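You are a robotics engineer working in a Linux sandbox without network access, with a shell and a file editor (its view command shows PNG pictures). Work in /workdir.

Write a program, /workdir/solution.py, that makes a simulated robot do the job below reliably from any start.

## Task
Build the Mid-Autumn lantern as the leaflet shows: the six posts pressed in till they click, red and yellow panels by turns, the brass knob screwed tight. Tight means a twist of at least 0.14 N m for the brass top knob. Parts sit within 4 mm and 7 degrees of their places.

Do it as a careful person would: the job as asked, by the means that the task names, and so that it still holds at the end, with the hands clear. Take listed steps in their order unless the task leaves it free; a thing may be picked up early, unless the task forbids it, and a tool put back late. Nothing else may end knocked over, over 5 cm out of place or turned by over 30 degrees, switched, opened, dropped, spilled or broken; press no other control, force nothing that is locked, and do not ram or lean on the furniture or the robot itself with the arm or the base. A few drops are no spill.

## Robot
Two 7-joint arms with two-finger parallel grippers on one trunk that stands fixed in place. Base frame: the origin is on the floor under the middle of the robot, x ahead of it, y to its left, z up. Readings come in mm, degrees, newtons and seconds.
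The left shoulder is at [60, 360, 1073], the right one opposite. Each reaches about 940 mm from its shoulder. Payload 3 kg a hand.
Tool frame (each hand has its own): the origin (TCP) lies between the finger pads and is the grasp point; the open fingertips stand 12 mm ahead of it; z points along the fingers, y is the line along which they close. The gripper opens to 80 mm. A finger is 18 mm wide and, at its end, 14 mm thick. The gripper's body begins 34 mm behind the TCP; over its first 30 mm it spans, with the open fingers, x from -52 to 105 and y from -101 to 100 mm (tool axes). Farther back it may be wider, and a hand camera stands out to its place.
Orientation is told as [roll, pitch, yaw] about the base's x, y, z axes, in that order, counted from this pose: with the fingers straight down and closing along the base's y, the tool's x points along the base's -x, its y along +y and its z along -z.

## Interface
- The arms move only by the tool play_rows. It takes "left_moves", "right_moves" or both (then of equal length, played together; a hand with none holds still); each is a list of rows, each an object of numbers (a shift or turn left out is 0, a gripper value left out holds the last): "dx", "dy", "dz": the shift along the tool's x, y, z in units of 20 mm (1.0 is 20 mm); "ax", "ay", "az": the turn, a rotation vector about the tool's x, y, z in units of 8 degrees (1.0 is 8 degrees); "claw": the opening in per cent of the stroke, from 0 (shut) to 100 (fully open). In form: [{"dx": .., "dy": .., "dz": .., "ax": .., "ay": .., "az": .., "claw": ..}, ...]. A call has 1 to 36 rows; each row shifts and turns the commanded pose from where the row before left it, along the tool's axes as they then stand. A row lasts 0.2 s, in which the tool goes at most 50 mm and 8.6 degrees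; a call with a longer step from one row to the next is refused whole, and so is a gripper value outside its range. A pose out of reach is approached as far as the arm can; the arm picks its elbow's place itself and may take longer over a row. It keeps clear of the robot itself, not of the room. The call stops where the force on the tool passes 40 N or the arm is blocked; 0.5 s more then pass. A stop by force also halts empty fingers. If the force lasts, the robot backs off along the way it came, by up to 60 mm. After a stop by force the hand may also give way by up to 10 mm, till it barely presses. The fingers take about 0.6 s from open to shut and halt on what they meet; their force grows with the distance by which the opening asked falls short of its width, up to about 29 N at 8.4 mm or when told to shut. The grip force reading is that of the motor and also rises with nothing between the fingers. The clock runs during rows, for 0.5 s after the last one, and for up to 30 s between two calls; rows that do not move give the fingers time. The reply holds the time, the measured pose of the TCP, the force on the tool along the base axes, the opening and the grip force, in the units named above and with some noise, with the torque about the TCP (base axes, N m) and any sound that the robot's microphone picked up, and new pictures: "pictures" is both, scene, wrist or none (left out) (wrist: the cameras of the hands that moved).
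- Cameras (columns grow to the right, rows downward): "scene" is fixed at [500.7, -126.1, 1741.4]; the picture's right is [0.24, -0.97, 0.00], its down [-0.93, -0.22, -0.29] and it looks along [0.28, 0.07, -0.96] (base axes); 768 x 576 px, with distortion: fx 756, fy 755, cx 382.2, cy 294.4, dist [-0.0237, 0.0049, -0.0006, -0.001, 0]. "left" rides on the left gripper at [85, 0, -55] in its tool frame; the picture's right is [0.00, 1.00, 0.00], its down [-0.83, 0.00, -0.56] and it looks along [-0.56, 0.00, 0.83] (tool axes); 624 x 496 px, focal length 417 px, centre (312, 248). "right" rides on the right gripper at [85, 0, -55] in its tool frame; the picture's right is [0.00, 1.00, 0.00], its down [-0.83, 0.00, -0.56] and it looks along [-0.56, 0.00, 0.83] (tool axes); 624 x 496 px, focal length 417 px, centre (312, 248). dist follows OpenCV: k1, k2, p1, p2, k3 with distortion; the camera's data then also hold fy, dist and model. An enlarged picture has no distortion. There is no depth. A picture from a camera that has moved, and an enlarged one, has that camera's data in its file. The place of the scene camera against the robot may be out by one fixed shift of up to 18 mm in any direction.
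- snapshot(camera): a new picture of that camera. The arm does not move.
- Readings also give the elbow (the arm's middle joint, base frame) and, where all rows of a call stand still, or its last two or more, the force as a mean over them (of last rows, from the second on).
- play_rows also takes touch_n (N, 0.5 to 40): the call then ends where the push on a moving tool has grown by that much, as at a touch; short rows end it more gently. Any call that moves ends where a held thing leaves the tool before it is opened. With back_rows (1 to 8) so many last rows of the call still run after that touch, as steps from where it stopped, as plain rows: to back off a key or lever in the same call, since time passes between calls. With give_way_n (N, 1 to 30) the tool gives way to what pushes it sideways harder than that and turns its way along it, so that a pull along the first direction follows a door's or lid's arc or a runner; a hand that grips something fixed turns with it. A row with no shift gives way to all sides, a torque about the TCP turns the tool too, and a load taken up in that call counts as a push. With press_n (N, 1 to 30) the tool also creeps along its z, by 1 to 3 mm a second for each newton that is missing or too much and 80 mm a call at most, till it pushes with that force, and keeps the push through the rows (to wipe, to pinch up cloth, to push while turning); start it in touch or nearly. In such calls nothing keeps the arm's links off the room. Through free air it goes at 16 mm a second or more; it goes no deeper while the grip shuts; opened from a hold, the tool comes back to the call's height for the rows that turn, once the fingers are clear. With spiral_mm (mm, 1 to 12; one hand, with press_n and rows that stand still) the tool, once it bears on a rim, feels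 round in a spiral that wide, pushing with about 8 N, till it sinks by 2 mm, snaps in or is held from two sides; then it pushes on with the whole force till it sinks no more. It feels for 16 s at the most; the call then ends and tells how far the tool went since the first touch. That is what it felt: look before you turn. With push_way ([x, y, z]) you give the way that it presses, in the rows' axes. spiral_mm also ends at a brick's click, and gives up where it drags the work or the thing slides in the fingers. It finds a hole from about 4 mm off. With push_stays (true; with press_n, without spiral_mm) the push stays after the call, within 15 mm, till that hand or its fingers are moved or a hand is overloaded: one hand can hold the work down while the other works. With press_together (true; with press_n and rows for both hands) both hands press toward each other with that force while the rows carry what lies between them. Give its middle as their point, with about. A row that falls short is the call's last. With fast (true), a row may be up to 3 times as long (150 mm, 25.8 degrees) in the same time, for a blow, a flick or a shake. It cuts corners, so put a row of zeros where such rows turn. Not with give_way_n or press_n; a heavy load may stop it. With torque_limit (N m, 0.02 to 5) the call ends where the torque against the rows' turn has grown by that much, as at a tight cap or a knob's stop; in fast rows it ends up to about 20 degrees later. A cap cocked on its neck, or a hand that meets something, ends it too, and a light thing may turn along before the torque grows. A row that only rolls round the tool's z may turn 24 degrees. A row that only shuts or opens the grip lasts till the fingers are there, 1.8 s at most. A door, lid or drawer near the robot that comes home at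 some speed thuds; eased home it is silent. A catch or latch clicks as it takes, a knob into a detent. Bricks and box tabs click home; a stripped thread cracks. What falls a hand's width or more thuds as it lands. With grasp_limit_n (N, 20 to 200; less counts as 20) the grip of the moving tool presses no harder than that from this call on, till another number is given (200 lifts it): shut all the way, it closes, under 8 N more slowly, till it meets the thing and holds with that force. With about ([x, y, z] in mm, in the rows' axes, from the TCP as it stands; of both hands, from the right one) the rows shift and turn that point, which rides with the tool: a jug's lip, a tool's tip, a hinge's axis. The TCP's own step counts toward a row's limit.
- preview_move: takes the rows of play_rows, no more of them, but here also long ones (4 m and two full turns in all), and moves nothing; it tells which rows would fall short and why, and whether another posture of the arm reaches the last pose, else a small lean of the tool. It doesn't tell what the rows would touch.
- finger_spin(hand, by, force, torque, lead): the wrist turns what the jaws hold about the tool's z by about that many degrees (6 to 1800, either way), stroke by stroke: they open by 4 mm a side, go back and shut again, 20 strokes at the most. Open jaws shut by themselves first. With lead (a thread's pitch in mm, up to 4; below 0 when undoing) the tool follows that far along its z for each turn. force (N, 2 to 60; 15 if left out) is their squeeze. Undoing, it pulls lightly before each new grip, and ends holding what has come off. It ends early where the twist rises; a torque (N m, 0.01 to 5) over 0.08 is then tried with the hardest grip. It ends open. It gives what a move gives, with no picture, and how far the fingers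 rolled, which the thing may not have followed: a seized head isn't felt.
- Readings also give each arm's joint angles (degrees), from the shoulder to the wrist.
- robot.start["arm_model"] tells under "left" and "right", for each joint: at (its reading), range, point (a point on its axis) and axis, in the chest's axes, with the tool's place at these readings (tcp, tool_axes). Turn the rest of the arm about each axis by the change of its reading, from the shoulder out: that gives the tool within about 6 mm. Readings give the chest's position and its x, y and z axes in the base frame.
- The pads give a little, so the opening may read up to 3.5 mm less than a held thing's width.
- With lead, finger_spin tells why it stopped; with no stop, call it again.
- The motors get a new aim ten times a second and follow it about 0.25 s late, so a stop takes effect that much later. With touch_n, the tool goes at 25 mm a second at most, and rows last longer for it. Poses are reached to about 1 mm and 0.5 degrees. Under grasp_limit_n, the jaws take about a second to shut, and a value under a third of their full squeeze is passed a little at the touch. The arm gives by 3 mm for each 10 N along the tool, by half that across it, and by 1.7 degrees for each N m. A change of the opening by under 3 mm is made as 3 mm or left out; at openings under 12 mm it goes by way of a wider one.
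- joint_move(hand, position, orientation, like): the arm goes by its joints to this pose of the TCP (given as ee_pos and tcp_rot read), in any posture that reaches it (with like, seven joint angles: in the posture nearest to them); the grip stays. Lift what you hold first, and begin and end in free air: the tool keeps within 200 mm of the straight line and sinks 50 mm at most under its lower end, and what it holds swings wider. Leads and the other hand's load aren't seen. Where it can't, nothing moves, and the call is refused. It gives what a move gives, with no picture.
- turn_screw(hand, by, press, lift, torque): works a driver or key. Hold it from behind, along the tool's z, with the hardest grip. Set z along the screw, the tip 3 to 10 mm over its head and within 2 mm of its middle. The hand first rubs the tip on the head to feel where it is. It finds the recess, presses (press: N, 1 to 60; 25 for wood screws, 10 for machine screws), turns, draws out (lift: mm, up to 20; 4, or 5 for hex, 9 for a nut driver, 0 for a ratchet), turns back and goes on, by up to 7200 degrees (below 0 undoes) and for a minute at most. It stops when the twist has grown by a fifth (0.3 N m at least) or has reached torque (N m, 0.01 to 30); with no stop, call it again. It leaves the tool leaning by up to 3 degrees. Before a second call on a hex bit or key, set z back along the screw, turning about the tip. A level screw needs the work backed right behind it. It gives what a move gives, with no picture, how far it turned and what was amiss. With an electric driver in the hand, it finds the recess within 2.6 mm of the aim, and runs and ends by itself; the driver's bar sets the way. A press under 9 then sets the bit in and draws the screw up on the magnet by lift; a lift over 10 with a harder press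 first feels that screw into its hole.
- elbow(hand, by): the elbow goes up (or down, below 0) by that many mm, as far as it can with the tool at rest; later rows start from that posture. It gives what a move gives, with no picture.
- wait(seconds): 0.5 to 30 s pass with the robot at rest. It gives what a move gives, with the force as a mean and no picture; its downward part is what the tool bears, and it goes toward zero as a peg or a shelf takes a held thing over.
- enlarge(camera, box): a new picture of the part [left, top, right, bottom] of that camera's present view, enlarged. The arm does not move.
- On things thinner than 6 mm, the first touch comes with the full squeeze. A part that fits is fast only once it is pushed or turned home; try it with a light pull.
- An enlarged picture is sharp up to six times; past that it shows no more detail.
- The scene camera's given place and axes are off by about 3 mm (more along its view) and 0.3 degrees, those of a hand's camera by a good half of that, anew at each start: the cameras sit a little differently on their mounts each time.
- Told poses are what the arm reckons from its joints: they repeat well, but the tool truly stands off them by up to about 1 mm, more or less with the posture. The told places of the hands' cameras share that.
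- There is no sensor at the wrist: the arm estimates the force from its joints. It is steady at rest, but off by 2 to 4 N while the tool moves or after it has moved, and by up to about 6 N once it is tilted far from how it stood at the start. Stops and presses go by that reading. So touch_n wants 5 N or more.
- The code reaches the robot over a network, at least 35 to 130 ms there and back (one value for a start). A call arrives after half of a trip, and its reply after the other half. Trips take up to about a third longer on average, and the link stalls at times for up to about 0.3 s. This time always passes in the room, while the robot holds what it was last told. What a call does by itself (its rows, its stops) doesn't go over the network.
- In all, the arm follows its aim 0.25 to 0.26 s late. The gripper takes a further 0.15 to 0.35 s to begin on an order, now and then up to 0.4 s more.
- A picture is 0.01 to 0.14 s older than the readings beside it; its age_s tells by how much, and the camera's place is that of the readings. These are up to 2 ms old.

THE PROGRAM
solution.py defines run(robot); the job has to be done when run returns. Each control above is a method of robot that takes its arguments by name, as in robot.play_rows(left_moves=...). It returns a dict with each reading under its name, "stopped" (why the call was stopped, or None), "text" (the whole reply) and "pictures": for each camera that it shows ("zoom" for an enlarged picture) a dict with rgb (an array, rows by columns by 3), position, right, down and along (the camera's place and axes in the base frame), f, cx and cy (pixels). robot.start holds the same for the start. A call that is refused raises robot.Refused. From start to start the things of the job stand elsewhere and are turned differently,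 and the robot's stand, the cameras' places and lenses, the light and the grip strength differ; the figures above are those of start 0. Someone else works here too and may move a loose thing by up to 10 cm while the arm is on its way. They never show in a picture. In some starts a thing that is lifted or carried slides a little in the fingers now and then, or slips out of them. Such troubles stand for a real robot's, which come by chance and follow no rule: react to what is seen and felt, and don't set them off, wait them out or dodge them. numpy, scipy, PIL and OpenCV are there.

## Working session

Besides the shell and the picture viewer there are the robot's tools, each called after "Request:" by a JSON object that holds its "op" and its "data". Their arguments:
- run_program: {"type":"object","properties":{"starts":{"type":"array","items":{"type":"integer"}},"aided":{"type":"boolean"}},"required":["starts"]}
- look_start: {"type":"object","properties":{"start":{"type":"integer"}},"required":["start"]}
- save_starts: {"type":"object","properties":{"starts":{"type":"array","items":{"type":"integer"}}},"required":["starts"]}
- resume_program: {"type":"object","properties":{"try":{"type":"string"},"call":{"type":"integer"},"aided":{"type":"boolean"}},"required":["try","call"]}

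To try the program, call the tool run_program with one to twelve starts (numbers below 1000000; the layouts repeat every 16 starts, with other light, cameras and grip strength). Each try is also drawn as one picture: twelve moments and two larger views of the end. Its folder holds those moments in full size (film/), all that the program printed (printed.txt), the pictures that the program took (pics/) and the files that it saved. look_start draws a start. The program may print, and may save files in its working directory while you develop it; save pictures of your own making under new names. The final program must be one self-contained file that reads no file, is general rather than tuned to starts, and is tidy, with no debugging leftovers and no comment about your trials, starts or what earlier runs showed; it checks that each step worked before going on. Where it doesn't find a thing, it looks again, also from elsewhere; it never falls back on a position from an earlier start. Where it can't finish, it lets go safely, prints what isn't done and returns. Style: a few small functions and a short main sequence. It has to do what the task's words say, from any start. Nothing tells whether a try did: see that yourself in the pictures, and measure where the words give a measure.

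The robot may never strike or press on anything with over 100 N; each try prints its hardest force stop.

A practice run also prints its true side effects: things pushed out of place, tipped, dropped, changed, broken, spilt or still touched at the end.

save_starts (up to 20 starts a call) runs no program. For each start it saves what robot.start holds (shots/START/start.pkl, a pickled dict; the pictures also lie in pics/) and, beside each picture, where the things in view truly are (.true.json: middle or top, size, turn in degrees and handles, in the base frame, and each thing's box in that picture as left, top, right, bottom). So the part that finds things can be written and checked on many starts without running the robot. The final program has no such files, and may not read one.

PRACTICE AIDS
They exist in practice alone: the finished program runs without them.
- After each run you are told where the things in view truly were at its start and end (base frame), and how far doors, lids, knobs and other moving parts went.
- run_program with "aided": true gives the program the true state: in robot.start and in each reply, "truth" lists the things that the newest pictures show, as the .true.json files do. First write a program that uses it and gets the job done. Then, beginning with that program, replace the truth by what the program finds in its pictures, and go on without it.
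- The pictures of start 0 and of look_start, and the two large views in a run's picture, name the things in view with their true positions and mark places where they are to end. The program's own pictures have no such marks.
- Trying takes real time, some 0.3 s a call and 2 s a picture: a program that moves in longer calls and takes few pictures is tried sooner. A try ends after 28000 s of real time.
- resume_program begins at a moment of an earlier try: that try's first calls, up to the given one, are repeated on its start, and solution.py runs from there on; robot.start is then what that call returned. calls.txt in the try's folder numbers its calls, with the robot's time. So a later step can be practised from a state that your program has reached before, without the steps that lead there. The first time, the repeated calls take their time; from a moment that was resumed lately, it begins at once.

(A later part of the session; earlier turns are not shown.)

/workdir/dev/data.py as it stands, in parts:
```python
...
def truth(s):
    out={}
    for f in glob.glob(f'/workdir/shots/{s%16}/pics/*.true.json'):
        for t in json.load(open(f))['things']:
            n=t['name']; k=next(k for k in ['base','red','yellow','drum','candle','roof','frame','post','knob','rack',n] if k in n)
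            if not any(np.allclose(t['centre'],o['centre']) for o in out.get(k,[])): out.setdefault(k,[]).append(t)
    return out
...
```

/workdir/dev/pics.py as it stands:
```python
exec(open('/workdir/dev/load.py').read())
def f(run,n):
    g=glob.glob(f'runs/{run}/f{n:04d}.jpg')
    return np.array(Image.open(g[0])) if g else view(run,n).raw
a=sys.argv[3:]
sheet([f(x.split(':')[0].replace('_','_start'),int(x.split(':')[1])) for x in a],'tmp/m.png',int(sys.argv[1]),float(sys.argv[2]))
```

```bash
cd /workdir; echo == 60; head -16 runs/032_start60/full.txt | cut -c1-200; echo == 63; sed -n '/bring_base_near/,$p' runs/032_start63/full.txt | head -40 | cut -c1-200; echo == 64;  sed -n '/bring_base_near/,$p' runs/032_start64/full.txt | grep -v again | head -30 | cut -c1-200
```

```text
== 60
== 0 find_all call 0 t 0.0 real 0
base [794.3  19.3] 0.9308120727539063
frame [626.2 137.4] 0.9971657184639362
roof [799.3 243.7] 0.9081456912970692
drum [626.8 357.4] 0.9569763789101252
candle [626.2 369.9] 0.7693457116754998
post rack [ 761.3 -257.5] 0.9434301661200959
panel rack [ 595.6 -216.4] 0.8047591535760554
== 1 calibrate frame call 14 t 20.1 real 37
left mount [-1.32 -2.23 -1.83  0.26 -0.01 -0.29] 0.9114583333333334 [625.51 141.49 719.9 ] 23.47332639591521
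== 2 install candle call 22 t 38.4 real 65
TROUBLE install candle there is no way to carry it call 22
   again base 0.96 0.96 [793.7  18.7] 1
   again frame 1.0 1.0 [623.1  137.79] 4
   again roof 0.92 0.91 [799.9 241.9] 2
   again drum 0.95 0.95 [624.4 358.1] 3
== 63
== 4 bring_base_near call 72 t 138.9 real 304
way [713.47 -49.08 720.  ] [635. -50. 720.] [36. 43. 48. 52. 55. 52. 49. 46. 43. 39. 38. 36. 36. 35. 33. 32. 30. 29. 27. 26. 24. 23. 23. 25.]
lying knob [636.9 -38. ] 101.4 [0.8958333333333334, 1.0]
plan lying knob left (0, 14.5, 180, 0, 21.0, 14) [10.8, 11.2] [636.9 -38.  734.5 -78.6   0. ] [610.  280.  734.5 -90.    0. ]
picked lying knob 20.9 [-0.37 -0.69 -1.3 ]
TROUBLE bring_base_near the left arm did not get there: stopped in row 19 (left hand): the held thing left the tool; the com call 82
   again base 0.92 0.92 [790.65 -48.77] 1
   again frame 0.97 0.97 [613.1  156.75] 9
   again roof 0.92 0.92 [808.9 193.8] 2
   again post rack 0.96 0.96 [ 858.8 -281.3] 4
   again panel rack 0.81 0.81 [ 663.8 -272.4] 1
   again lying knob 0.5 0.81 [638.8  195.45] 89
way [713.47 -49.08 720.  ] [635. -50. 720.] [36. 43. 48. 52. 55. 52. 49. 46. 43. 39. 38. 36. 36. 35. 33. 32. 30. 29. 27. 26. 24. 23. 23. 25.]
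lying knob [633.8  207.35] -141.7 [0.78269624710083, 0.8222222222222223]
TROUBLE bring_base_near the knob is not where it was call 101
   again base 0.91 0.91 [790.75 -46.97] 2
   again frame 0.97 0.97 [607.5  153.65] 11
   again roof 0.92 0.93 [803.8 198.1] 8
   again post rack 0.97 0.97 [ 858.1 -283.7] 2
   again panel rack 0.81 0.81 [ 663.8 -272.5] 1
   again lying knob 0.84 0.84 [634.3  197.35] 5
way [713.47 -49.08 720.  ] [635. -50. 720.] [36. 43. 48. 52. 55. 52. 49. 46. 43. 39. 38. 36. 36. 35. 33. 32. 30. 29. 27. 26. 24. 23. 23. 25.]
lying knob [633.8  206.75] -140.9 [0.7867214083671571, 0.8222222222222223]
TROUBLE bring_base_near the knob is not where it was call 118
   again base 0.92 0.92 [790.65 -46.87] 2
   again frame 0.97 0.97 [608.1  152.45] 12
   again roof 0.91 0.91 [807.  194.4] 4
   again post rack 0.96 0.96 [ 857.5 -285.6] 1
   again panel rack 0.82 0.82 [ 663.7 -273.7] 1
   again lying knob 0.81 0.81 [638.1  196.65] 1
way [713.47 -49.08 720.  ] [635. -50. 720.] [36. 43. 48. 52. 55. 52. 49. 46. 43. 39. 38. 36. 36. 35. 33. 32. 30. 29. 27. 26. 24. 23. 23. 25.]
lying knob [633.8  206.75] -140.9 [0.7986111111111112, 0.8222222222222223]
TROUBLE bring_base_near the knob is not where it was call 136
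   again base 0.92 0.92 [790.65 -46.97] 2
   again frame 0.97 0.97 [613.1  156.15] 9
   again roof 0.91 0.91 [808.8 193.7] 2
   again post rack 0.96 0.96 [ 857.5 -281.2] 4
   again panel rack 0.81 0.81 [ 663.1 -271.9] 2
   again lying knob 0.81 0.83 [638.2  195.45] 1
way [713.47 -49.08 720.  ] [635. -50. 720.] [36. 43. 48. 52. 55. 52. 49. 46. 43. 39. 38. 36. 36. 35. 33. 32. 30. 29. 27. 26. 24. 23. 23. 25.]
== 64
== 4 bring_base_near call 72 t 135.3 real 283
way [729.27  24.52 720.  ] [635.  30. 720.] [14. 24. 31. 40. 48. 43. 39. 36. 34. 32. 32. 32. 32. 36. 41. 38. 34. 29. 25. 21. 19. 21. 23. 25.]
plan frame left (34, 13.5, 0, 0, 6.2, 14) [11.2, 11.2] [ 625.7    57.75  733.64 -150.01    0.  ] [ 600.56  193.    733.5  -150.      0.  ]
   measured frame 0.87 [-0.05  0.    0.  ]
picked frame 7.2 [ 0.   -0.32 -0.14]
plan base left (0, 190, 120, 35, 4.7, 25) [10.3, 11.0] [ 823.55  -40.95  910.   -214.35   35.  ] [ 635.     30.    910.   -190.85   35.  ]
picked base 4.7 [-0.98 -0.06  0.16]
== 5 calibrate base call 96 t 180.0 real 377
right mount [-1.46  2.43  1.31 -0.48 -0.13 -0.  ] 0.16666666666666666 [633.5   28.49 720.04] 50.367249611577485
TROUBLE calibrate base the base is not where it should be call 105
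right mount [-3.01  1.6   1.17 -0.32 -0.39 -0.09] 0.17083333333333334 [633.74  28.62 720.04] 50.3589639242262
TROUBLE calibrate base the base is not where it should be call 129
right mount [-1.81  3.3   0.66 -0.65 -0.21 -0.02] 0.1625 [633.21  28.49 719.99] 50.355177715769926
TROUBLE calibrate base the base is not where it should be call 155
right mount [-3.42  1.41  0.24 -0.29 -0.43 -0.02] 0.16666666666666666 [633.36  28.25 719.99] 50.433470514022694
TROUBLE calibrate base the base is not where it should be call 178
right mount [-2.78  2.14  0.05 -0.42 -0.39 -0.02] 0.16458333333333333 [633.3   28.29 719.96] 50.38119111948518
TROUBLE calibrate base the base is not where it should be call 202
right mount [-0.07  2.85 -0.5  -0.51  0.03  0.02] 0.15625 [632.37  27.38 719.91] 50.56105796469266
TROUBLE calibrate base the base is not where it should be call 228
STOP gave up
```

```bash
cd /workdir && echo == 65; sed -n '/install frame/,$p' runs/032_start65/full.txt | grep -v "again\|stroke" | head -90 | cut -c1-150; grep stroke runs/032_start65/full.txt | awk '{printf "%s/%s:%s ", $2,$3,$4}'; for s in 61 62 66 67; do echo; echo == $s; grep stroke runs/032_start$s/full.txt | awk '{printf "%s/%s:%s ", $2,$3,$4}'; done
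```

```text
== 65
== 18 install frame call 446 t 795.7 real 1715
plan frame right (34, 13.5, 0, 0, 6.2, 14) [10.3, 9.4] [600.56 157.   733.5  150.     0.  ] [631.06 -14.93 870.7  103.14  -0.  ]
   measured frame 0.99 [ 0.47 -1.57  0.  ]
picked frame 6.8 [1.47 0.09 0.6 ]
   measured frame 0.89 [-0.36 -0.09  1.37]
   measured base None [-0.  0.  0.]
   steered [-0.48  0.67]
   short 0.8494171622576232 [0.2, 1.1, -2.3]
   measured base None [-0.  0.  0.]
   measured frame 0.94 [-0.17  0.12  0.  ]
== 19 install roof call 471 t 835.5 real 1792
plan roof left (0, 44.2, 0, -12, 25, 20) [10.6, 11.2] [807.5 191.9 764.2 -15.  -12. ] [638.79 -48.04 914.4  -31.86 -12.  ]
   measured roof 0.88 [-2.56 -2.43  0.  ]
picked roof 24.4 [ 0.03 -0.3  -0.01]
   measured roof 0.79 [-0.2  -4.57  0.37]
   measured base None [-0.  0.  0.]
   steered [ 0.01 -0.27]
   short 53.874330335440845 [0.6, -0.5, 0.7]
   measured roof 0.83 [-0.5  -0.17  0.2 ]
   measured base None [-0.  0.  0.]
   steered [-0.2   0.12]
   short 54.169025053003224 [0.7, 1.0, 1.4]
   measured roof 0.85 [0.17 0.21 0.05]
   measured base None [-0.  0.  0.]
   steered [ 0.39 -0.06]
   short 54.51345847934954 [-0.1, -0.1, 1.5]
   measured roof 0.83 [ 0.41 -0.14  0.2 ]
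   measured base None [-0.  0.  0.]
   steered [0.14 0.08]
   short 54.41457765478776 [1.6, -0.2, 0.2]
   measured roof 0.85 [-0.21  0.1  -0.34]
   measured base None [-0.  0.  0.]
   steered [ 0.11 -0.11]
   short 53.973069228823306 [-0.5, -0.4, 1.4]
   measured roof 0.83 [-0.18 -0.17  0.12]
   measured base None [-0.  0.  0.]
   steered [-0.15 -0.43]
   short 53.99220858228125 [0.6, -0.4, 0.4]
TROUBLE install roof it does not go into its place call 544
plan roof left (0, 43.0, 0, 0, 25, 20) [9.5, 10.7] [804.39 190.21 763.   -14.43  -0.  ] [638.79 -48.04 913.2   43.14   0.  ]
   measured roof 0.86 [ 0.44 -3.77  0.  ]
picked roof 23.6 [ 0.74 -0.37  0.4 ]
   measured roof 0.88 [-0.34 -4.55 -0.09]
   measured base None [-0.  0.  0.]
   steered [-0.08 -0.52]
   short 53.71473382573129 [1.2, 0.1, 0.3]
   measured roof 0.9 [0.13 0.14 0.24]
   measured base None [-0.  0.  0.]
   steered [-0.22 -0.24]
   short 53.958400847368466 [-0.4, -0.5, -0.2]
   measured roof 0.88 [0.09 0.04 0.02]
   measured base None [-0.  0.  0.]
   steered [-0.06  0.05]
   short 54.18052061808032 [0.6, -1.1, -0.1]
   measured roof 0.88 [0.21 0.1  0.33]
   measured base None [-0.  0.  0.]
   steered [-0.6   0.35]
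   short 51.80835365685198 [0.9, -0.8, 0.4]
   measured roof 0.86 [-0.05 -0.72 -0.48]
   measured base None [-0.  0.  0.]
   steered [ 0.05 -0.23]
   short 53.82905238187243 [0.8, -0.2, 0.6]
   measured roof 0.88 [0.02 0.22 0.21]
   measured base None [-0.  0.  0.]
   steered [-0.09 -0.23]
   short 49.73354393195234 [2.1, -1.9, 0.0]
TROUBLE install roof it does not go into its place call 634
plan roof left (0, 44.2, 0, 12, 25, 20) [10.5, 11.2] [ 803.88  186.45  764.2  -151.89   12.  ] [ 638.79  -48.04  914.4  -196.86   12.  ]
   measured roof 0.9 [ 2.02 -6.81  0.  ]
picked roof 23.6 [-0.9   0.31  1.14]
   measured roof 0.91 [-0.03 -5.11 -2.72]
   measured base None [-0.  0.  0.]
   steered [ 0.49 -0.04]
   short 51.98136622714151 [0.5, -0.2, 0.6]
   measured roof 0.92 [0.12 0.09 0.18]
   measured base None [-0.  0.  0.]
   steered [0.12 0.22]
   short 51.756231247787696 [0.1, 0.2, 0.8]
   measured roof 0.89 [-0.05  0.08  0.36]
   measured base None [-0.  0.  0.]
   steered [-0.3  -0.83]
   short 0.6159244598501346 [-0.8, -1.9, 1.4]
   measured base None [-0.  0.  0.]
   measured roof 0.73 [ 0.57 -0.18  0.  ]
== 20 fit_knob call 699 t 1142.7 real 2590
lying knob [608.2 265. ] -117.7 [0.8942634728219775, 1.0]
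plan lying knob left (4, 16.5, 0, 46, 21, 14) [11.2, 11.2] [ 606.34  261.46  736.5  -117.7    46.  ] [607.42 263.64 737.49  60.   -28.  ]
picked lying knob 20.6 [-0.19 -0.55 -1.22]
knob [609.8  272.72] 0.0 [1.0, 0.8888888888888888]
plan knob left (0, 16, 0, 0, 21, 16) [11.2, 10.8] [609.8  272.72 736.     0.     0.  ] [638.79 -48.04 934.6   43.14   0.  ]
120/216:-0.01 120/216:0.0 120/216:0.03 120/216:-0.16 120/216:-0.02 120/216:-0.05 120/216:0.01 120/216:0.0 120/216:0.0 120/216:0.0 120/216:0.06 120/216:0.05 120/216:-0.03 120/216:0.19 -45/0:0.1 45/0:0.05 -45/0:0.08 120/216:0.14 -45/0:0.25 45/0:0.18 -45/0:0.13 45/0:0.13 -45/0:0.12 45/0:0.12 -45/0:0.14 45/0:0.1 -45/0:0.08 45/0:0.11 -45/0:0.12 45/0:0.11 -45/0:0.05 45/0:-0.07 120/216:0.18 45/0:0.04 -45/0:0.08 45/0:0.11 -45/0:0.05 45/0:0.08 120/216:0.24 45/0:0.18 120/216:0.11 45/0:0.07 -45/0:0.04 120/216:0.12 -45/0:0.16 45/0:0.13 -45/0:0.03 45/0:0.01 120/216:0.12 45/0:0.08 -45/0:0.07 45/0:0.04 120/216:0.02 120/216:0.08 -45/0:0.18 45/0:0.21 -45/0:0.16 45/0:0.07 -45/0:-0.01 120/216:0.06 120/216:0.13 45/0:0.18 -45/0:0.15 45/0:0.13 -45/0:0.12 45/0:0.16 -45/0:0.1 45/0:0.12 -45/0:0.14 45/0:0.11 -45/0:0.06 45/0:0.08 -45/0:0.07 45/0:0.09 -45/0:0.07 45/0:0.02 120/216:0.13 45/0:0.12 -45/0:0.11 45/0:0.08 120/216:0.08 45/0:0.18 -45/0:-0.01 45/0:0.01 120/216:0.15 45/0:0.07 -45/0:0.04 120/216:0.04 120/216:0.12 45/0:0.2 -45/0:0.09 45/0:0.09 -45/0:0.07 45/0:-0.09 120/216:0.18 45/0:0.1 -45/0:0.09 45/0:0.1 -45/0:0.09 45/0:0.04 -45/0:0.07 120/216:0.08 -45/0:0.14 45/0:0.18 -45/0:0.14 45/0:0.11 -45/0:0.11 45/0:0.1 -45/0:0.11 45/0:0.12 -45/0:0.09 45/0:0.1 -45/0:0.08 45/0:0.08 -45/0:0.09 45/0:0.06 -45/0:0.09 45/0:0.09 -45/0:0.08 45/0:0.08 120/216:0.18 45/0:0.1 -45/0:0.08 45/0:0.08 120/216:0.07 120/216:0.14 -45/0:0.16 45/0:0.13 -45/0:0.13 45/0:0.11 -45/0:0.09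 45/0:0.11 -45/0:0.15 45/0:0.12 -45/0:0.13 45/0:0.09 -45/0:0.11 45/0:0.03 -45/0:0.08 45/0:0.0 -45/0:0.02 120/216:0.11 -45/0:0.18 45/0:0.19 -45/0:0.2 
== 61
120/216:-0.07 120/216:0.0 120/216:-0.11 120/216:0.13 -45/0:-0.01 45/0:0.0 120/216:0.08 45/0:-0.01 -45/0:-0.01 120/216:-0.15 120/216:0.01 120/216:0.03 120/216:0.22 45/0:0.27 -45/0:0.25 
== 62
120/216:-0.01 120/216:-0.05 120/216:-0.12 120/216:0.01 120/216:0.0 120/216:-0.01 120/216:-0.01 120/216:0.11 -45/0:0.21 45/0:0.23 -45/0:0.18 
== 66
120/216:0.1 45/0:-0.01 -45/0:0.0 120/216:-0.01 120/216:0.02 120/216:0.07 120/216:-0.04 120/216:0.0 120/216:-0.03 120/216:0.24 -45/0:0.23 45/0:0.14 -45/0:0.04 45/0:0.04 120/216:0.26 
== 67
120/216:0.01 120/216:-0.09 120/216:0.01 120/216:-0.06 120/216:0.0 120/216:-0.15 120/216:-0.09 120/216:0.0 120/216:0.18 45/0:0.22 -45/0:0.19 
```

```bash
cd /workdir && grep -n -B2 -A22 "finger_spin" tmp/src_026/g_lantern.py | head -70; grep -h finger_spin runs/02[0-9]_start*/log.txt | cut -c1-330 | head -12; grep -h "mount" runs/032_start*/full.txt | head -40 | awk '!s[$1 NR>0 $3]++' | cut -c1-140
```

```text
81-def screw_tight(hand):
82-    for _ in range(3):
83:        hand.state = hand.robot.finger_spin(hand=hand.side, by=1800, force=15, torque=0.19, lead=1)
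84-        print(hand.state["text"])
85-        hand.resync()
86-        if hand.state["stopped"]:
87-            break
562 l finger_spin 0 {'hand': 'left', 'by': 1800, 'force': 15, 'torque': 0.19, 'lead': 1} t971.5 [640.0, -49.6, 936.2] [-5.0, 2.9, -54.9] F[0.3, -1.5, 3.2] w0.0 g26.4 q[3.5, 48.2, 43.8, 79.1, -29.2, 69.6, -5.3] the grip shut on nothing thud [37.9s]
563 l finger_spin 0 {'hand': 'left', 'by': 1800, 'force': 15, 'torque': 0.19, 'lead': 1} t1009.1 [628.9, -101.3, 936.6] [-1.2, 0.1, 118.2] F[0.0, -0.3, 0.8] w33.8 g0.0 q[12.5, 47.2, 38.0, 77.7, -31.1, 64.9, -187.3]   [200.2s]
564 l finger_spin 0 {'hand': 'left', 'by': 1800, 'force': 15, 'torque': 0.19, 'lead': 1} t1068.7 [630.0, -99.0, 935.0] [-0.9, -0.4, 107.6] F[1.3, 0.4, 2.1] w33.0 g0.1 q[10.0, 48.9, 41.7, 77.4, -34.4, 66.2, -196.6]   [177.2s]
565 l finger_spin 0 {'hand': 'left', 'by': 1800, 'force': 15, 'torque': 0.19, 'lead': 1} t1140.0 [629.5, -99.5, 934.5] [0.2, 1.0, -132.4] F[0.8, 0.4, -1.1] w33.0 g0.0 q[22.1, 43.1, 23.3, 78.5, -18.9, 62.0, -83.7]   [313.4s]
529 l finger_spin 0 {'hand': 'left', 'by': 1800, 'force': 15, 'torque': 0.19, 'lead': 1} t920.6 [636.2, -38.4, 939.7] [-0.4, 2.2, 111.1] F[0.5, 1.4, 0.7] w33.6 g0.1 q[0.2, 42.0, 43.5, 89.8, -31.5, 58.9, -197.0]   [229.0s]
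530 l finger_spin 0 {'hand': 'left', 'by': 1800, 'force': 15, 'torque': 0.19, 'lead': 1} t980.6 [636.1, -38.1, 940.2] [0.0, 2.1, 110.6] F[-1.2, 1.6, 0.0] w32.5 g0.1 q[-1.4, 43.2, 45.8, 89.4, -33.1, 60.0, -196.8]   [162.7s]
531 l finger_spin 0 {'hand': 'left', 'by': 1800, 'force': 15, 'torque': 0.19, 'lead': 1} t1028.1 [634.8, -38.4, 955.4] [1.7, -1.5, -112.2] F[0.2, 0.3, 4.0] w0.0 g20.7 q[15.3, 34.1, 23.5, 90.7, -14.2, 56.3, -69.5] the grip shut on nothing  [122.9s]
650 l finger_spin 0 {'hand': 'left', 'by': 1800, 'force': 15, 'torque': 0.19, 'lead': 1} t1149.9 [635.8, 2.3, 938.2] [-0.2, 0.1, -68.3] F[-0.7, -1.2, 0.2] w0.0 g18.0 q[161.6, -55.6, -112.0, 91.9, -53.9, 71.0, -7.9] the grip shut on nothing thud [36.6s]
left mount [-1.32 -2.23 -1.83  0.26 -0.01 -0.29] 0.9114583333333334 [625.51 141.49 719.9 ] 23.47332639591521
```

```bash
cd /workdir && awk '$1>=815 && $1<=870' runs/032_start65/log.txt | sed -E 's/ q\[.*//' | cut -c1-150; grep -h " w2[01]\.[0-9] g" runs/032_start6[12567]/log.txt | sed -E 's/.* (w[0-9.]+ g[0-9.]+).*/\1/' | awk '{print $2}' | cut -c1-3 | uniq -c | sort -k1 -n -r | head -12
```

```text
815 l play_rows 4 {} t1378.0 [641.9, -54.7, 928.2] [-0.1, 0.4, -176.4] F[-0.6, -0.2, 2.0] w21.2 g27.9
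816 l play_rows 5 {} t1379.6 [642.4, -54.3, 927.7] [-0.2, 0.2, 159.6] F[-0.7, 2.0, 3.9] w20.8 g27.6
817 l play_rows 3 {} t1382.3 [642.4, -54.4, 926.8] [-0.2, 0.2, 159.6] F[0.0, -0.8, -0.3] w35.8 g0.1
818 l play_rows 4 {} t1383.7 [642.5, -54.5, 928.7] [-0.2, 0.2, 159.6] F[0.1, -1.6, 0.4] w35.8 g0.1
819 l play_rows 13 {} t1386.9 [642.5, -54.6, 928.6] [0.0, -0.2, 39.8] F[-1.2, -1.1, 0.0] w35.8 g0.1
820 l play_rows 3 {} t1388.5 [642.6, -54.9, 928.5] [0.1, -0.2, 39.8] F[0.5, -3.0, 0.5] w21.4 g27.7
821 l play_rows 11 {} t1392.0 [642.8, -54.0, 928.5] [-0.1, 0.2, -176.3] F[0.2, -1.0, -0.9] w20.6 g28.2
822 l play_rows 4 {} t1393.4 [642.8, -54.0, 928.5] [-0.1, 0.2, -176.2] F[-1.3, 0.4, 1.7] w20.6 g28.1
823 l play_rows 5 {} t1395.0 [642.7, -54.8, 928.4] [-0.2, 0.1, 160.0] F[-1.0, 0.2, 3.0] w20.6 g27.7
824 l play_rows 3 {} t1397.1 [642.4, -54.9, 925.4] [-0.2, 0.1, 159.5] F[-0.1, -0.5, -0.5] w35.6 g0.0
825 l play_rows 4 {} t1398.5 [642.4, -54.6, 928.8] [-0.2, 0.1, 159.5] F[0.4, -1.1, -0.2] w35.6 g0.2
826 l play_rows 12 {} t1401.5 [642.7, -54.5, 929.3] [0.0, 0.0, 39.7] F[1.4, -1.4, -0.8] w35.6 g0.0
827 l play_rows 3 {} t1403.1 [642.9, -54.7, 929.4] [0.0, 0.0, 39.7] F[3.1, -2.1, -0.7] w21.2 g27.7
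828 l play_rows 11 {} t1405.8 [642.7, -54.2, 928.9] [-0.1, 0.1, -176.5] F[0.1, -1.7, -0.1] w20.8 g27.9
829 l play_rows 4 {} t1407.2 [642.8, -54.2, 928.9] [-0.1, 0.2, -176.3] F[-1.3, -0.4, 6.5] w20.8 g27.9
830 l play_rows 5 {} t1408.8 [642.7, -54.7, 927.8] [-0.1, 0.1, 159.9] F[-2.0, 1.5, 5.0] w21.4 g28.2
831 l play_rows 3 {} t1410.8 [642.7, -54.7, 927.7] [-0.1, 0.1, 159.9] F[0.0, -0.2, -0.3] w36.4 g0.0
832 l play_rows 4 {} t1412.2 [642.6, -54.7, 928.9] [-0.1, 0.1, 159.9] F[0.0, -1.2, -0.2] w36.4 g0.0
833 l play_rows 13 {} t1415.4 [643.2, -54.3, 929.0] [0.4, 0.1, 39.7] F[0.7, -0.9, 0.7] w36.4 g0.1
834 l play_rows 3 {} t1417.0 [643.0, -54.0, 929.0] [0.3, 0.1, 39.7] F[0.0, 0.1, 1.1] w21.2 g28.0
835 l play_rows 11 {} t1419.8 [642.8, -53.8, 929.0] [-0.1, 0.2, -176.4] F[1.5, 0.1, 0.5] w21.2 g28.2
836 l play_rows 4 {} t1421.2 [642.9, -53.8, 929.0] [-0.1, 0.3, -176.3] F[0.4, 0.8, 7.3] w21.2 g27.5
837 l play_rows 5 {} t1422.8 [642.6, -55.1, 928.2] [-0.3, 0.4, 160.0] F[1.2, 0.0, 4.3] w20.6 g28.3
838 l play_rows 3 {} t1424.4 [642.3, -53.8, 925.2] [-0.4, -0.1, 159.5] F[0.8, -0.1, 0.7] w35.6 g0.2
839 l play_rows 4 {} t1425.8 [642.9, -54.6, 928.5] [-0.4, -0.1, 159.5] F[-0.9, -1.2, 0.0] w35.6 g0.0
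840 l play_rows 12 {} t1428.8 [642.4, -54.8, 929.0] [-0.1, 0.0, 39.8] F[1.6, -1.9, 0.4] w35.6 g0.1
841 l play_rows 3 {} t1430.2 [642.6, -54.9, 928.9] [0.0, 0.0, 39.8] F[2.9, -2.4, 0.3] w20.8 g28.4
842 l play_rows 11 {} t1433.0 [642.4, -54.1, 928.8] [-0.1, 0.1, -176.2] F[-0.8, -1.2, 0.1] w20.6 g28.6
843 l play_rows 4 {} t1434.4 [642.5, -54.2, 928.8] [-0.1, 0.3, -176.2] F[-2.4, 0.3, 6.2] w20.6 g27.5
844 l play_rows 5 {} t1436.0 [642.7, -55.1, 928.6] [-0.3, 0.1, 160.0] F[-0.3, -1.7, 5.3] w20.8 g27.9
845 l play_rows 3 {} t1438.0 [642.6, -55.1, 928.6] [-0.3, 0.1, 160.0] F[0.8, -2.1, 0.1] w35.8 g0.1
846 l play_rows 4 {} t1439.4 [642.6, -54.1, 928.5] [-0.3, 0.1, 159.5] F[-0.5, -1.5, 0.6] w35.8 g0.1
847 l play_rows 6 {} t1441.1 [642.8, -54.8, 929.4] [-0.3, 0.3, -125.1] F[0.5, -0.9, 0.8] w35.8 g0.0
848 l play_rows 3 {} t1442.7 [643.0, -55.0, 929.3] [-0.3, 0.3, -125.2] F[1.5, -2.0, 1.0] w21.2 g28.0
849 l play_rows 2 {} t1443.7 [643.0, -54.9, 929.3] [-0.3, 0.3, -125.2] F[1.2, -1.9, 1.5] w21.2 g28.2
850 l play_rows 4 {} t1445.1 [643.0, -54.9, 929.3] [-0.2, 0.3, -125.2] F[-0.7, -0.3, 7.5] w21.2 g27.6
851 l play_rows 5 {} t1446.7 [643.2, -54.1, 927.8] [0.2, 0.1, -149.3] F[0.6, -1.5, 5.8] w20.8 g28.5
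852 l play_rows 3 {} t1448.7 [643.2, -54.1, 927.8] [0.2, 0.1, -149.3] F[-0.1, -0.9, 1.1] w35.8 g0.0
853 l play_rows 4 {} t1450.1 [642.5, -53.7, 929.3] [-0.3, -0.1, -149.3] F[1.2, -1.1, -0.2] w35.8 g0.0
854 l play_rows 7 {} t1452.2 [642.6, -54.2, 929.2] [0.2, 0.2, -35.5] F[1.0, -1.8, 0.2] w35.8 g0.1
855 l play_rows 3 {} t1453.8 [642.4, -54.6, 928.9] [0.2, 0.2, -35.5] F[0.2, -4.3, -0.6] w21.2 g27.8
856 l play_rows 2 {} t1454.8 [642.4, -54.5, 928.9] [0.2, 0.2, -35.5] F[0.2, -4.3, -0.5] w21.2 g27.8
857 l play_rows 4 {} t1456.2 [642.3, -54.8, 928.8] [0.2, 0.1, -35.5] F[-1.4, -1.7, 5.8] w21.2 g27.8
858 l play_rows 5 {} t1457.8 [643.0, -54.0, 927.9] [0.0, -0.1, -59.3] F[-2.7, 0.1, 4.7] w20.8 g28.6
859 l play_rows 3 {} t1459.8 [643.0, -54.0, 927.9] [0.0, -0.1, -59.3] F[-0.1, -1.0, -0.4] w35.8 g0.2
860 l play_rows 4 {} t1461.2 [643.0, -54.1, 928.9] [0.0, -0.1, -59.3] F[-0.3, -0.4, 0.7] w35.8 g0.0
861 l play_rows 5 {} t1462.7 [642.9, -53.9, 929.1] [0.0, 0.2, -125.3] F[0.1, -0.8, -0.8] w35.8 g0.1
862 l play_rows 3 {} t1464.4 [642.7, -54.0, 929.1] [0.0, 0.2, -125.3] F[-0.8, -0.2, -0.8] w21.2 g27.9
863 l play_rows 2 {} t1465.4 [642.7, -54.0, 929.1] [0.0, 0.2, -125.3] F[-1.0, -0.1, -0.8] w21.2 g28.0
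864 l play_rows 4 {} t1466.8 [642.7, -54.0, 929.1] [0.0, 0.2, -125.3] F[-2.2, 1.4, 6.1] w21.2 g28.0
865 l play_rows 5 {} t1468.4 [642.9, -54.4, 927.7] [0.0, 0.0, -149.2] F[-0.1, 0.2, 6.0] w20.8 g27.9
866 l play_rows 3 {} t1470.4 [642.9, -54.4, 927.6] [0.0, -0.1, -149.3] F[0.2, -1.0, 1.2] w35.8 g0.1
867 l play_rows 4 {} t1471.9 [642.8, -54.4, 929.0] [0.0, -0.1, -149.3] F[1.5, -1.7, 0.7] w35.8 g0.1
868 l play_rows 10 {} t1474.5 [642.8, -54.7, 928.5] [0.0, 0.0, 39.6] F[0.3, -0.7, -1.0] w35.8 g0.0
869 l play_rows 3 {} t1476.1 [642.8, -54.6, 928.5] [0.0, 0.0, 39.6] F[0.1, -0.6, -0.8] w21.2 g27.8
870 l play_rows 11 {} t1478.8 [643.1, -54.2, 928.5] [-0.2, 0.1, -176.3] F[0.2, -0.2, 0.4] w20.8 g27.5
     13 g28
     10 g28
     10 g0.
      8 g34
      8 g32
      8 g28
      8 g28
      8 g0.
      8 g0.
      8 g0.
      7 g28
      7 g27
```

```bash
cd /workdir && cat runs/030_start39/printed.txt | cut -c1-170; echo; cat runs/029_start39/printed.txt | cut -c1-170 | tail -40; tail -1 runs/032_start65/truth.txt | cut -c1-1500
```

```text
([628.0, -106.0], -90.0, 43.0, 133.0)
0 F 1.7 0.0 T before -0.25 opened 0.00 931.4 ([627.0, -106.0], -91.0, 20.0, 111.0) 
0 F -0.6 -1.5 T before -0.10 opened 0.03 931.4 ([628.0, -106.0], -107.0, -4.0, 103.0) 
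0 F 2.6 -0.1 T before -0.18 opened 0.00 931.8 ([627.0, -106.0], -119.0, -22.0, 97.0) 
0 F 1.1 0.8 T before 0.25 opened 0.06 932.0 ([627.0, -106.0], -142.0, -45.0, 97.0) 
0 F 1.6 2.1 T before 0.15 opened 0.02 931.3 ([627.0, -105.0], -166.0, -69.0, 97.0) 
0 F 2.4 1.7 T before 0.17 opened 0.16 931.9 ([625.0, -105.0], 172.0, -91.0, 97.0) 
0 F 1.1 2.9 T before 0.19 opened 0.24 931.6 ([631.0, -104.0], 150.0, -113.0, 97.0) 
2 F 3.3 4.6 T before 0.09 opened 0.19 931.7 ([627.0, -106.0], 138.0, -135.0, 87.0) 
2 F 3.1 4.5 T before 0.12 opened 0.21 931.6 ([628.0, -106.0], 117.0, -158.0, 85.0) 
2 F 4.8 3.5 T before 0.06 opened 0.11 931.9 ([627.0, -105.0], 111.0, -164.0, 85.0) 
4 F 7.0 5.3 T before 0.15 opened 0.19 931.9 ([627.0, -103.0], 109.0, -166.0, 85.0) 
4 F 8.0 7.7 T before 0.11 opened 0.22 931.4 ([627.0, -104.0], 94.0, 174.0, 80.0) 
4 F 6.3 4.2 T before 0.12 opened 0.18 931.0 ([629.0, -103.0], 84.0, 162.0, 78.0) 
6 F 8.3 7.7 T before 0.39 opened 0.24 930.6 ([628.0, -104.0], 84.0, 161.0, 77.0) 
6 F 11.5 11.7 T before 0.15 opened 0.23 931.5 ([631.0, -104.0], 83.0, 160.0, 77.0) 
6 F 9.0 6.4 T before 0.10 opened 0.10 930.2 ([628.0, -107.0], 79.0, 156.0, 77.0) 
8 F 12.4 11.1 T before 0.07 opened 0.10 931.5 ([629.0, -108.0], 79.0, 156.0, 77.0) 
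8 F 13.0 9.9 T before 0.12 opened 0.08 931.5 ([629.0, -108.0], 79.0, 155.0, 76.0) 
8 F 13.6 12.2 T before 0.30 opened 0.11 931.5 ([629.0, -108.0], 79.0, 155.0, 76.0) 
11 F 17.5 14.2 T before 0.17 opened 0.09 930.3 ([629.0, -108.0], 79.0, 155.0, 76.0) 
11 F 17.8 14.9 T before 0.11 opened 0.09 930.5 ([629.0, -108.0], 79.0, 155.0, 76.0) 

turn 932.6 147.4 F [0.7, 4.0, 10.9] w 21.0   [-0.07 -0.08 -0.07] [-0.05 -0.06] [-0.07 -0.07] [(822.0, -86.0), (929.0, 60.0)]
turn 931.9 147.3 F [6.6, 3.0, 9.8] w 20.8   [0.09 0.1  0.12] [0.18 0.23] [0.14 0.14] [(822.0, -85.0), (928.0, 161.0)]
turn 932.4 3.4 F [-4.1, 5.7, 12.7] w 20.6   [-0.01  0.   -0.01] [0.04 0.01] [0.05 0.04] [(822.0, -85.0), (928.0, 116.0)]
turn 931.5 -44.8 F [0.8, 6.4, 12.4] w 20.6   [-0.21 -0.2  -0.21] [-0.25 -0.26] [-0.27 -0.27] [(822.0, -85.0), (928.0, 67.0)]
turn 931.6 -92.6 F [0.1, 3.8, 11.7] w 20.6   [-0.01 -0.02 -0.05] [-0.1  -0.11] [-0.15 -0.14] [(822.0, -85.0), (928.0, 19.0)]
turn 930.0 -140.4 F [0.4, 0.0, 9.7] w 21.2   [0.14 0.13 0.09] [-0.06 -0.08] [0.05 0.06] [(822.0, -86.0), (928.0, -15.0)]
turn 930.5 171.9 F [0.0, 4.3, 10.3] w 20.8   [0.31 0.25 0.24] [0.11 0.09] [0.17 0.16] [(822.0, -93.0), (928.0, -22.0)]
turn 931.5 123.6 F [0.0, -2.1, 11.8] w 21.2   [0.19 0.2  0.17] [0.11 0.08] [0. 0.] [(822.0, -110.0), (928.0, -58.0)]
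turn 928.6 -20.4 F [2.1, 1.1, 8.1] w 21.2   [0.06 0.06 0.01] [-0.1  -0.09] [-0.07 -0.07] [(822.0, -113.0), (928.0, -62.0)]
turn 929.6 -68.7 F [5.4, 0.7, 7.9] w 21.4   [0.27 0.28 0.29] [0.14 0.13] [0.05 0.06] [(822.0, -121.0), (928.0, -69.0)]
turn 930.1 -116.6 F [6.0, -2.2, 9.5] w 21.0   [0.1  0.06 0.05] [0.   0.01] [-0.03 -0.02] [(822.0, -128.0), (928.0, -77.0)]
turn 929.7 -164.9 F [0.9, -0.7, 6.8] w 19.9   [-0.16 -0.13 -0.12] [-0.08 -0.04] [0.1  0.09] [(822.0, -129.0), (928.0, -77.0)]
turn 924.7 147.8 F [2.6, -1.3, 0.9] w 0.0 stopped in row 3 (left hand): the held thing left the tool; the commanded pose is now the measured one  [0.01 0.01 0.01] [-0.1  
turn 924.5 3.7 F [0.6, 0.9, -0.1] w 0.0   [ 0.02 -0.01  0.01] [-0.08 -0.08] [-0.1  -0.12] [(822.0, -136.0), (928.0, -84.0)]
turn 924.1 -44.3 F [1.6, -0.6, -0.8] w 0.0   [ 0.03 -0.01  0.02] [0. 0.] [0.01 0.01] [(822.0, -136.0), (928.0, -84.0)]
turn 924.5 -92.2 F [1.1, 0.4, -1.2] w 0.0   [0.2  0.21 0.21] [0.18 0.16] [0.17 0.19] [(822.0, -136.0), (928.0, -84.0)]
turn 924.5 -140.2 F [1.2, -1.2, -0.9] w 0.0   [0.01 0.01 0.01] [-0.07 -0.07] [-0.08 -0.07] [(822.0, -136.0), (928.0, -84.0)]
turn 924.5 171.6 F [1.6, 0.7, -0.1] w 0.0   [-0.1  -0.08 -0.07] [-0.11 -0.12] [-0.12 -0.13] [(822.0, -136.0), (928.0, -84.0)]
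turn 924.7 123.6 F [1.4, 0.2, -2.3] w 0.0   [-0.04 -0.05 -0.06] [-0.07 -0.06] [-0.06 -0.06] [(822.0, -136.0), (928.0, -84.0)]
turn 924.3 -20.1 F [2.0, 1.0, -0.2] w 0.0   [0.08 0.07 0.08] [-0.04 -0.02] [-0.05 -0.03] [(822.0, -136.0), (928.0, -84.0)]
turn 924.0 -68.5 F [0.7, -0.3, -0.9] w 0.0   [0.01 0.01 0.01] [0.   0.01] [0.03 0.01] [(822.0, -136.0), (928.0, -84.0)]
turn 924.4 -116.3 F [2.3, -1.7, -1.8] w 0.0   [0.02 0.04 0.05] [-0.02  0.01] [-0.02 -0.01] [(822.0, -136.0), (928.0, -84.0)]
1656 [{'name': 'lantern base', 'centre': [642.0, -55.0, 822.0], 'size': [166.0, 144.0, 204.0], 'yaw': -158.0, 'tilt': 0, 'foot_top_z': [720.0, 924.0]}, {'name': 'red silk panel', 'centre': [704.0, -63.0, 794.0], 'size': [48.0, 4.0, 116.0], 'yaw': -98.0, 'tilt': 4, 'foot_top_z': [736.0, 852.0]}, {'name': 'yellow silk panel', 'centre': [664.0, -106.0, 794.0], 'size': [48.0, 4.0, 116.0], 'yaw': 22.0, 'tilt': 4, 'foot_top_z': [736.0, 852.0]}, {'name': 'red silk panel', 'centre': [618.0, 3.0, 794.0], 'size': [48.0, 4.0, 116.0], 'yaw': 22.0, 'tilt': 4, 'foot_top_z': [736.0, 852.0]}, {'name': 'shadow drum', 'centre': [641.0, -55.0, 797.0], 'size': [54.0, 54.0, 79.0], 'yaw': 66.0, 'tilt': 0, 'foot_top_z': [758.0, 837.0]}, {'name': 'yellow silk panel', 'centre': [587.0, -48.0, 794.0], 'size': [48.0, 4.0, 116.0], 'yaw': -98.0, 'tilt': 4, 'foot_top_z': [736.0, 852.0]}, {'name': 'red silk panel', 'centre': [609.0, -99.0, 794.0], 'size': [48.0, 4.0, 116.0], 'yaw': -38.0, 'tilt': 4, 'foot_top_z': [736.0, 852.0]}, {'name': 'yellow silk panel', 'centre': [680.0, -5.0, 794.0], 'size': [48.0, 4.0, 116.0], 'yaw': -38.0, 'tilt': 4, 'foot_top_z': [736.0, 852.0]}, {'name': 'green lantern roof', 'centre': [642.0, -55.0, 891.0], 'size': [158.0, 158.0, 42.0], 'yaw': 148.0, 'tilt': 0, 'foot_top_z': [870.0, 912.0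]}, {'name': 'electric candle', 'centre': [643.0, -55.0, 778.0], 'size': [38.0, 38.0, 84.0], 'yaw': 157.0, 'tilt': 0, 'foot_top_z': [736.0, 820.0]}, {'name': 'six-sided top frame', 'centre': [6
```

```bash
cd /workdir && cat > tmp/k1.py <<'E'
import re,glob,numpy as np
np.set_printoptions(precision=2,suppress=True,linewidth=200)
for s in (61,62,66,67,65):
    d=f'/workdir/runs/032_start{s}'
    tw=[(l.split()[1],float(l.split()[3])) for l in open(d+'/full.txt') if l.startswith('   stroke')]
    L=[]
    for l in open(d+'/log.txt'):
        m=re.match(r'(\d+) \w play_rows (\d+) .* t[\d.]+ (\[.*?\]) (\[.*?\]) F(\[.*?\]) w([\d.]+) g([\d.]+) q(\[.*?\])',l)
        if m: L.append((int(m[1]),int(m[2]),*[np.array(eval(m[i])) for i in (3,4,5,6,7,8)]))
    E=[(a,b) for z,a,b in zip(L,L[1:],L[2:]) if a[1]==5 and b[1]==3 and z[1]==4 and 19<a[5]<23 and 34<b[5]<38]
    print(s,len(tw),len(E),'grip',np.median([a[6] for a,b in E]))
    out=[]
    for (k,t),(a,b) in list(zip(tw,E))[:45]:
        dq=abs(b[7]-a[7])[:6].max()
        out.append(f"{k}:{t:+.2f}{'*' if dq>0.05 else ' '}F{a[4][2]-b[4][2]:.0f} w{a[5]}")
    print(' | '.join(out))
for l in open('/workdir/runs/032_start65/truth.txt'):
    n,t=l.split(' ',1); t={x['name']:x for x in eval(t)}
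    if int(n)>750 and 'brass top knob' in t and 'lantern base' in t: print(n,t['lantern base']['yaw'],(t['brass top knob']['yaw']-t['lantern base']['yaw'])%360,end=' | ')
E
python tmp/k1.py; grep -n "== 20" -A14 runs/032_start65/full.txt | cut -c1-120; grep "== " runs/032_start67/full.txt | tail -2
```

```text
61 15 15 grip 43.0
120:-0.07*F3 w21.3 | 120:+0.00*F5 w20.9 | 120:-0.11*F3 w20.5 | 120:+0.13*F2 w21.1 | -45:-0.01 F7 w20.9 | 45:+0.00*F7 w21.1 | 120:+0.08*F5 w20.9 | 45:-0.01 F6 w21.1 | -45:-0.01*F7 w20.5 | 120:-0.15*F2 w20.9 | 120:+0.01*F4 w21.1 | 120:+0.03*F2 w20.7 | 120:+0.22*F6 w20.7 | 45:+0.27*F7 w20.9 | -45:+0.25 F5 w20.7
62 11 11 grip 34.3
120:-0.01*F6 w20.8 | 120:-0.05*F3 w21.1 | 120:-0.12*F6 w21.1 | 120:+0.01*F6 w20.3 | 120:+0.00*F6 w21.0 | 120:-0.01*F5 w21.3 | 120:-0.01*F6 w20.6 | 120:+0.11*F5 w20.8 | -45:+0.21*F6 w21.1 | 45:+0.23*F6 w20.5 | -45:+0.18*F5 w20.6
66 15 15 grip 32.1
120:+0.10*F3 w21.3 | 45:-0.01*F7 w21.3 | -45:+0.00*F7 w21.7 | 120:-0.01*F6 w21.3 | 120:+0.02*F7 w20.6 | 120:+0.07 F6 w21.0 | 120:-0.04*F6 w21.3 | 120:+0.00*F6 w20.6 | 120:-0.03*F6 w21.0 | 120:+0.24*F2 w21.3 | -45:+0.23*F5 w20.6 | 45:+0.14 F4 w20.6 | -45:+0.04*F5 w20.6 | 45:+0.04*F3 w21.0 | 120:+0.26*F7 w21.0
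67 11 11 grip 31.0
120:+0.01*F7 w20.8 | 120:-0.09*F4 w21.4 | 120:+0.01*F5 w21.0 | 120:-0.06*F2 w20.6 | 120:+0.00*F5 w21.2 | 120:-0.15*F1 w21.0 | 120:-0.09*F-1 w20.8 | 120:+0.00*F0 w21.2 | 120:+0.18*F4 w21.2 | 45:+0.22*F5 w20.8 | -45:+0.19*F6 w20.8
65 145 144 grip 28.0
120:-0.01*F7 w20.8 | 120:+0.00*F2 w21.2 | 120:+0.03*F3 w21.4 | 120:-0.16*F4 w20.4 | 120:-0.02*F3 w20.8 | 120:-0.05*F5 w21.2 | 120:+0.01*F6 w20.8 | 120:+0.00 F6 w20.8 | 120:+0.00*F4 w20.8 | 120:+0.00*F4 w20.6 | 120:+0.06*F5 w21.4 | 120:+0.05*F4 w20.6 | 120:-0.03*F5 w20.8 | 120:+0.19*F5 w20.8 | -45:+0.10*F5 w20.8 | 45:+0.05*F5 w20.8 | -45:+0.08*F5 w21.4 | 120:+0.14*F6 w20.6 | -45:+0.25*F5 w20.6 | 45:+0.18 F4 w20.8 | -45:+0.13*F5 w20.8 | 45:+0.13*F5 w20.8 | -45:+0.12*F5 w20.8 | 45:+0.12*F5 w20.8 | -45:+0.14 F4 w20.8 | 45:+0.10 F5 w20.8 | -45:+0.08*F5 w20.8 | 45:+0.11 F4 w20.8 | -45:+0.12*F5 w20.8 | 45:+0.11*F5 w20.8 | -45:+0.05*F3 w20.8 | 45:-0.07 F4 w21.2 | 120:+0.18*F4 w20.6 | 45:+0.04*F6 w20.6 | -45:+0.08*F4 w20.6 | 45:+0.11*F6 w20.6 | -45:+0.05 F5 w20.6 | 45:+0.08*F4 w21.0 | 120:+0.24*F4 w20.6 | 45:+0.18*F3 w20.6 | 120:+0.11*F4 w21.2 | 45:+0.07*F3 w21.2 | -45:+0.04*F6 w21.4 | 120:+0.12*F5 w20.6 | -45:+0.16 F4 w20.8
263:== 20 fit_knob call 699 t 1142.7 real 2590
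264-lying knob [608.2 265. ] -117.7 [0.8942634728219775, 1.0]
265-plan lying knob left (4, 16.5, 0, 46, 21, 14) [11.2, 11.2] [ 606.34  261.46  736.5  -117.7    46.  ] [607.42 263.64 
266-picked lying knob 20.6 [-0.19 -0.55 -1.22]
267-knob [609.8  272.72] 0.0 [1.0, 0.8888888888888888]
268-plan knob left (0, 16, 0, 0, 21, 16) [11.2, 10.8] [609.8  272.72 736.     0.     0.  ] [638.79 -48.04 934.6   43.14 
269-   measured knob 1.0 [  0.85 -10.17   0.  ]
270-picked knob 21.2 [ 0.54  0.1  -0.3 ]
271-   measured knob 0.8 [ 1.18 -4.68 -0.67]
272-   measured rod 0.89 [-2.38 -6.53  0.  ]
273-   steered [-0.07  0.14]
274-   short -0.568225875806661 [-0.8, -2.2, 0.5]
275-   over the tip -2.568225875806661
276-   stroke 120 216 -0.01 [642.7, -53.9, 929.1] 
277-   stroke 120 216 0.0 [642.6, -54.0, 928.7] 
== 19 install roof call 453 t 756.4 real 1677
== 20 fit_knob call 479 t 796.5 real 1761
```

```bash
cd /workdir && for s in 60 61 62 63 64 65 66 67; do grep -h "mount" runs/032_start$s/full.txt | head -2 | cut -c1-130 | sed "s/^/$s /"; done; sed -n 1,22p runs/032_start65/full.txt | cut -c1-140; grep -n "fit \[" runs/032_start65/log.txt | head -2; ls runs/032_start60/v00{0,1}*.pkl | head -8 | tr '\n' ' '
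```

```text
60 left mount [-1.32 -2.23 -1.83  0.26 -0.01 -0.29] 0.9114583333333334 [625.51 141.49 719.9 ] 23.47332639591521
61 left mount [ 1.29 -0.43  3.49  0.1  -0.22  0.18] 0.8784722222222222 [636.68 107.58 720.21] 22.122356182363493
61 right mount [ 1.96  1.48 -2.11 -0.12  0.14 -0.03] 0.7729166666666667 [636.06   7.2  719.87] 47.577114110544755
62 left mount [-1.04 -2.12  1.06  0.26 -0.01  0.07] 0.9253472222222222 [616.14 -47.32 719.88] 25.849108484335407
62 right mount [-0.27  1.06 -1.    0.03 -0.05 -0.12] 0.7541666666666667 [636.17 -99.02 719.92] 39.18577578179182
63 left mount [-0.56 -2.91  0.18 -0.02 -0.16 -0.14] 0.8246527777777778 [608.86 164.25 720.03] 15.161794352116628
64 left mount [ 1.38 -1.9   2.05  0.22 -0.19  0.04] 0.9097222222222222 [655.15  74.74 720.14] 29.989281451091408
64 right mount [-1.46  2.43  1.31 -0.48 -0.13 -0.  ] 0.16666666666666666 [633.5   28.49 720.04] 50.367249611577485
65 left mount [-3.   -0.42  0.06  0.15 -0.18  0.01] 0.5572916666666666 [631.79  70.25 720.01] 32.06356672224329
65 right mount [ 0.78 -0.77 -1.41  0.04 -0.09  0.15] 0.7395833333333334 [638.8  -49.09 720.2 ] 43.3732326694185
66 left mount [-0.63 -2.28 -0.59  0.02 -0.15 -0.08] 0.9149305555555556 [615.83 106.34 719.92] 21.02926677675988
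66 right mount [ 0.68  1.01 -3.    0.24  0.07 -0.02] 0.7604166666666666 [634.39 -50.65 719.83] 43.159911515332325
67 left mount [ 0.17 -1.9   1.12  0.19  0.24 -0.17] 0.8802083333333334 [638.8   90.43 720.08] 40.09809793060812
67 right mount [ 0.61  2.12 -2.79 -0.17  0.26 -0.05] 0.7666666666666667 [ 635.96 -101.27  719.73] 39.366432215661625
== 0 find_all call 0 t 0.0 real 0
base [812.5 -41.8] 0.9867675150445466
frame [631.3  70.1] 1.0000000016055124
roof [807.5 191.9] 0.9025678621154526
drum [605.  238.2] 0.9619674475014616
candle [686.3 278.8] 0.8401499473810875
post rack [ 841.8 -301.8] 0.9625645182781718
panel rack [ 691.8 -263. ] 0.8070565540846795
== 1 calibrate frame call 14 t 21.8 real 44
left mount [-3.   -0.42  0.06  0.15 -0.18  0.01] 0.5572916666666666 [631.79  70.25 720.01] 32.06356672224329
== 2 install candle call 22 t 40.5 real 72
plan candle left (0, 79, 0, 45, 16, 20) [11.2, 8.6] [686.3 278.8 799.   90.   45. ] [ 812.5  -41.8  841.  -197.3   45. ]
   measured candle 0.8 [ 3.72 -4.39  0.  ]
picked candle 15.6 [ 0.48  0.71 -0.79]
   measured candle 0.76 [-1.08 -5.14  1.36]
   measured base 0.98 [3.69 5.96 0.  ]
   steered [ 0.19 -0.48]
   short 0.6517919511308037 [-0.3, 0.4, 0.6]
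   measured base 0.8 [-0.14  0.51  0.  ]
   measured candle 0.76 [-0.54 -0.36  0.  ]
== 3 install drum call 49 t 99.0 real 208
plan drum left (0, 84, 0, 45, 15, 20) [11.2, 8.6] [605.  238.2 804.   60.   45. ] [ 812.63  -34.42  846.   -197.06   45.  ]
23:   fit [16, 18, 20, 22] [631.73  72.07 720.  ] rpy[ 0.  0. 32.] moved[0.43 1.97 0.  ] agree 0.47
24:   fit [16, 18, 20, 22] [631.79  70.25 720.01] rpy[ 0.    0.   32.06] moved[ 0.06 -1.82  0.01] agree 0.56
runs/032_start60/v0004.pkl runs/032_start60/v0007.pkl runs/032_start60/v0011.pkl runs/032_start60/v0014.pkl runs/032_start60/v0016.pkl runs/032_start60/v0018.pkl 
```

```bash
cd /workdir && python dev/pics.py 4 0.6 032_65:16 032_65:18 032_65:20 032_65:22 032_60:11 032_60:14 032_63:101 032_64:99
```

```text
(no output)
```

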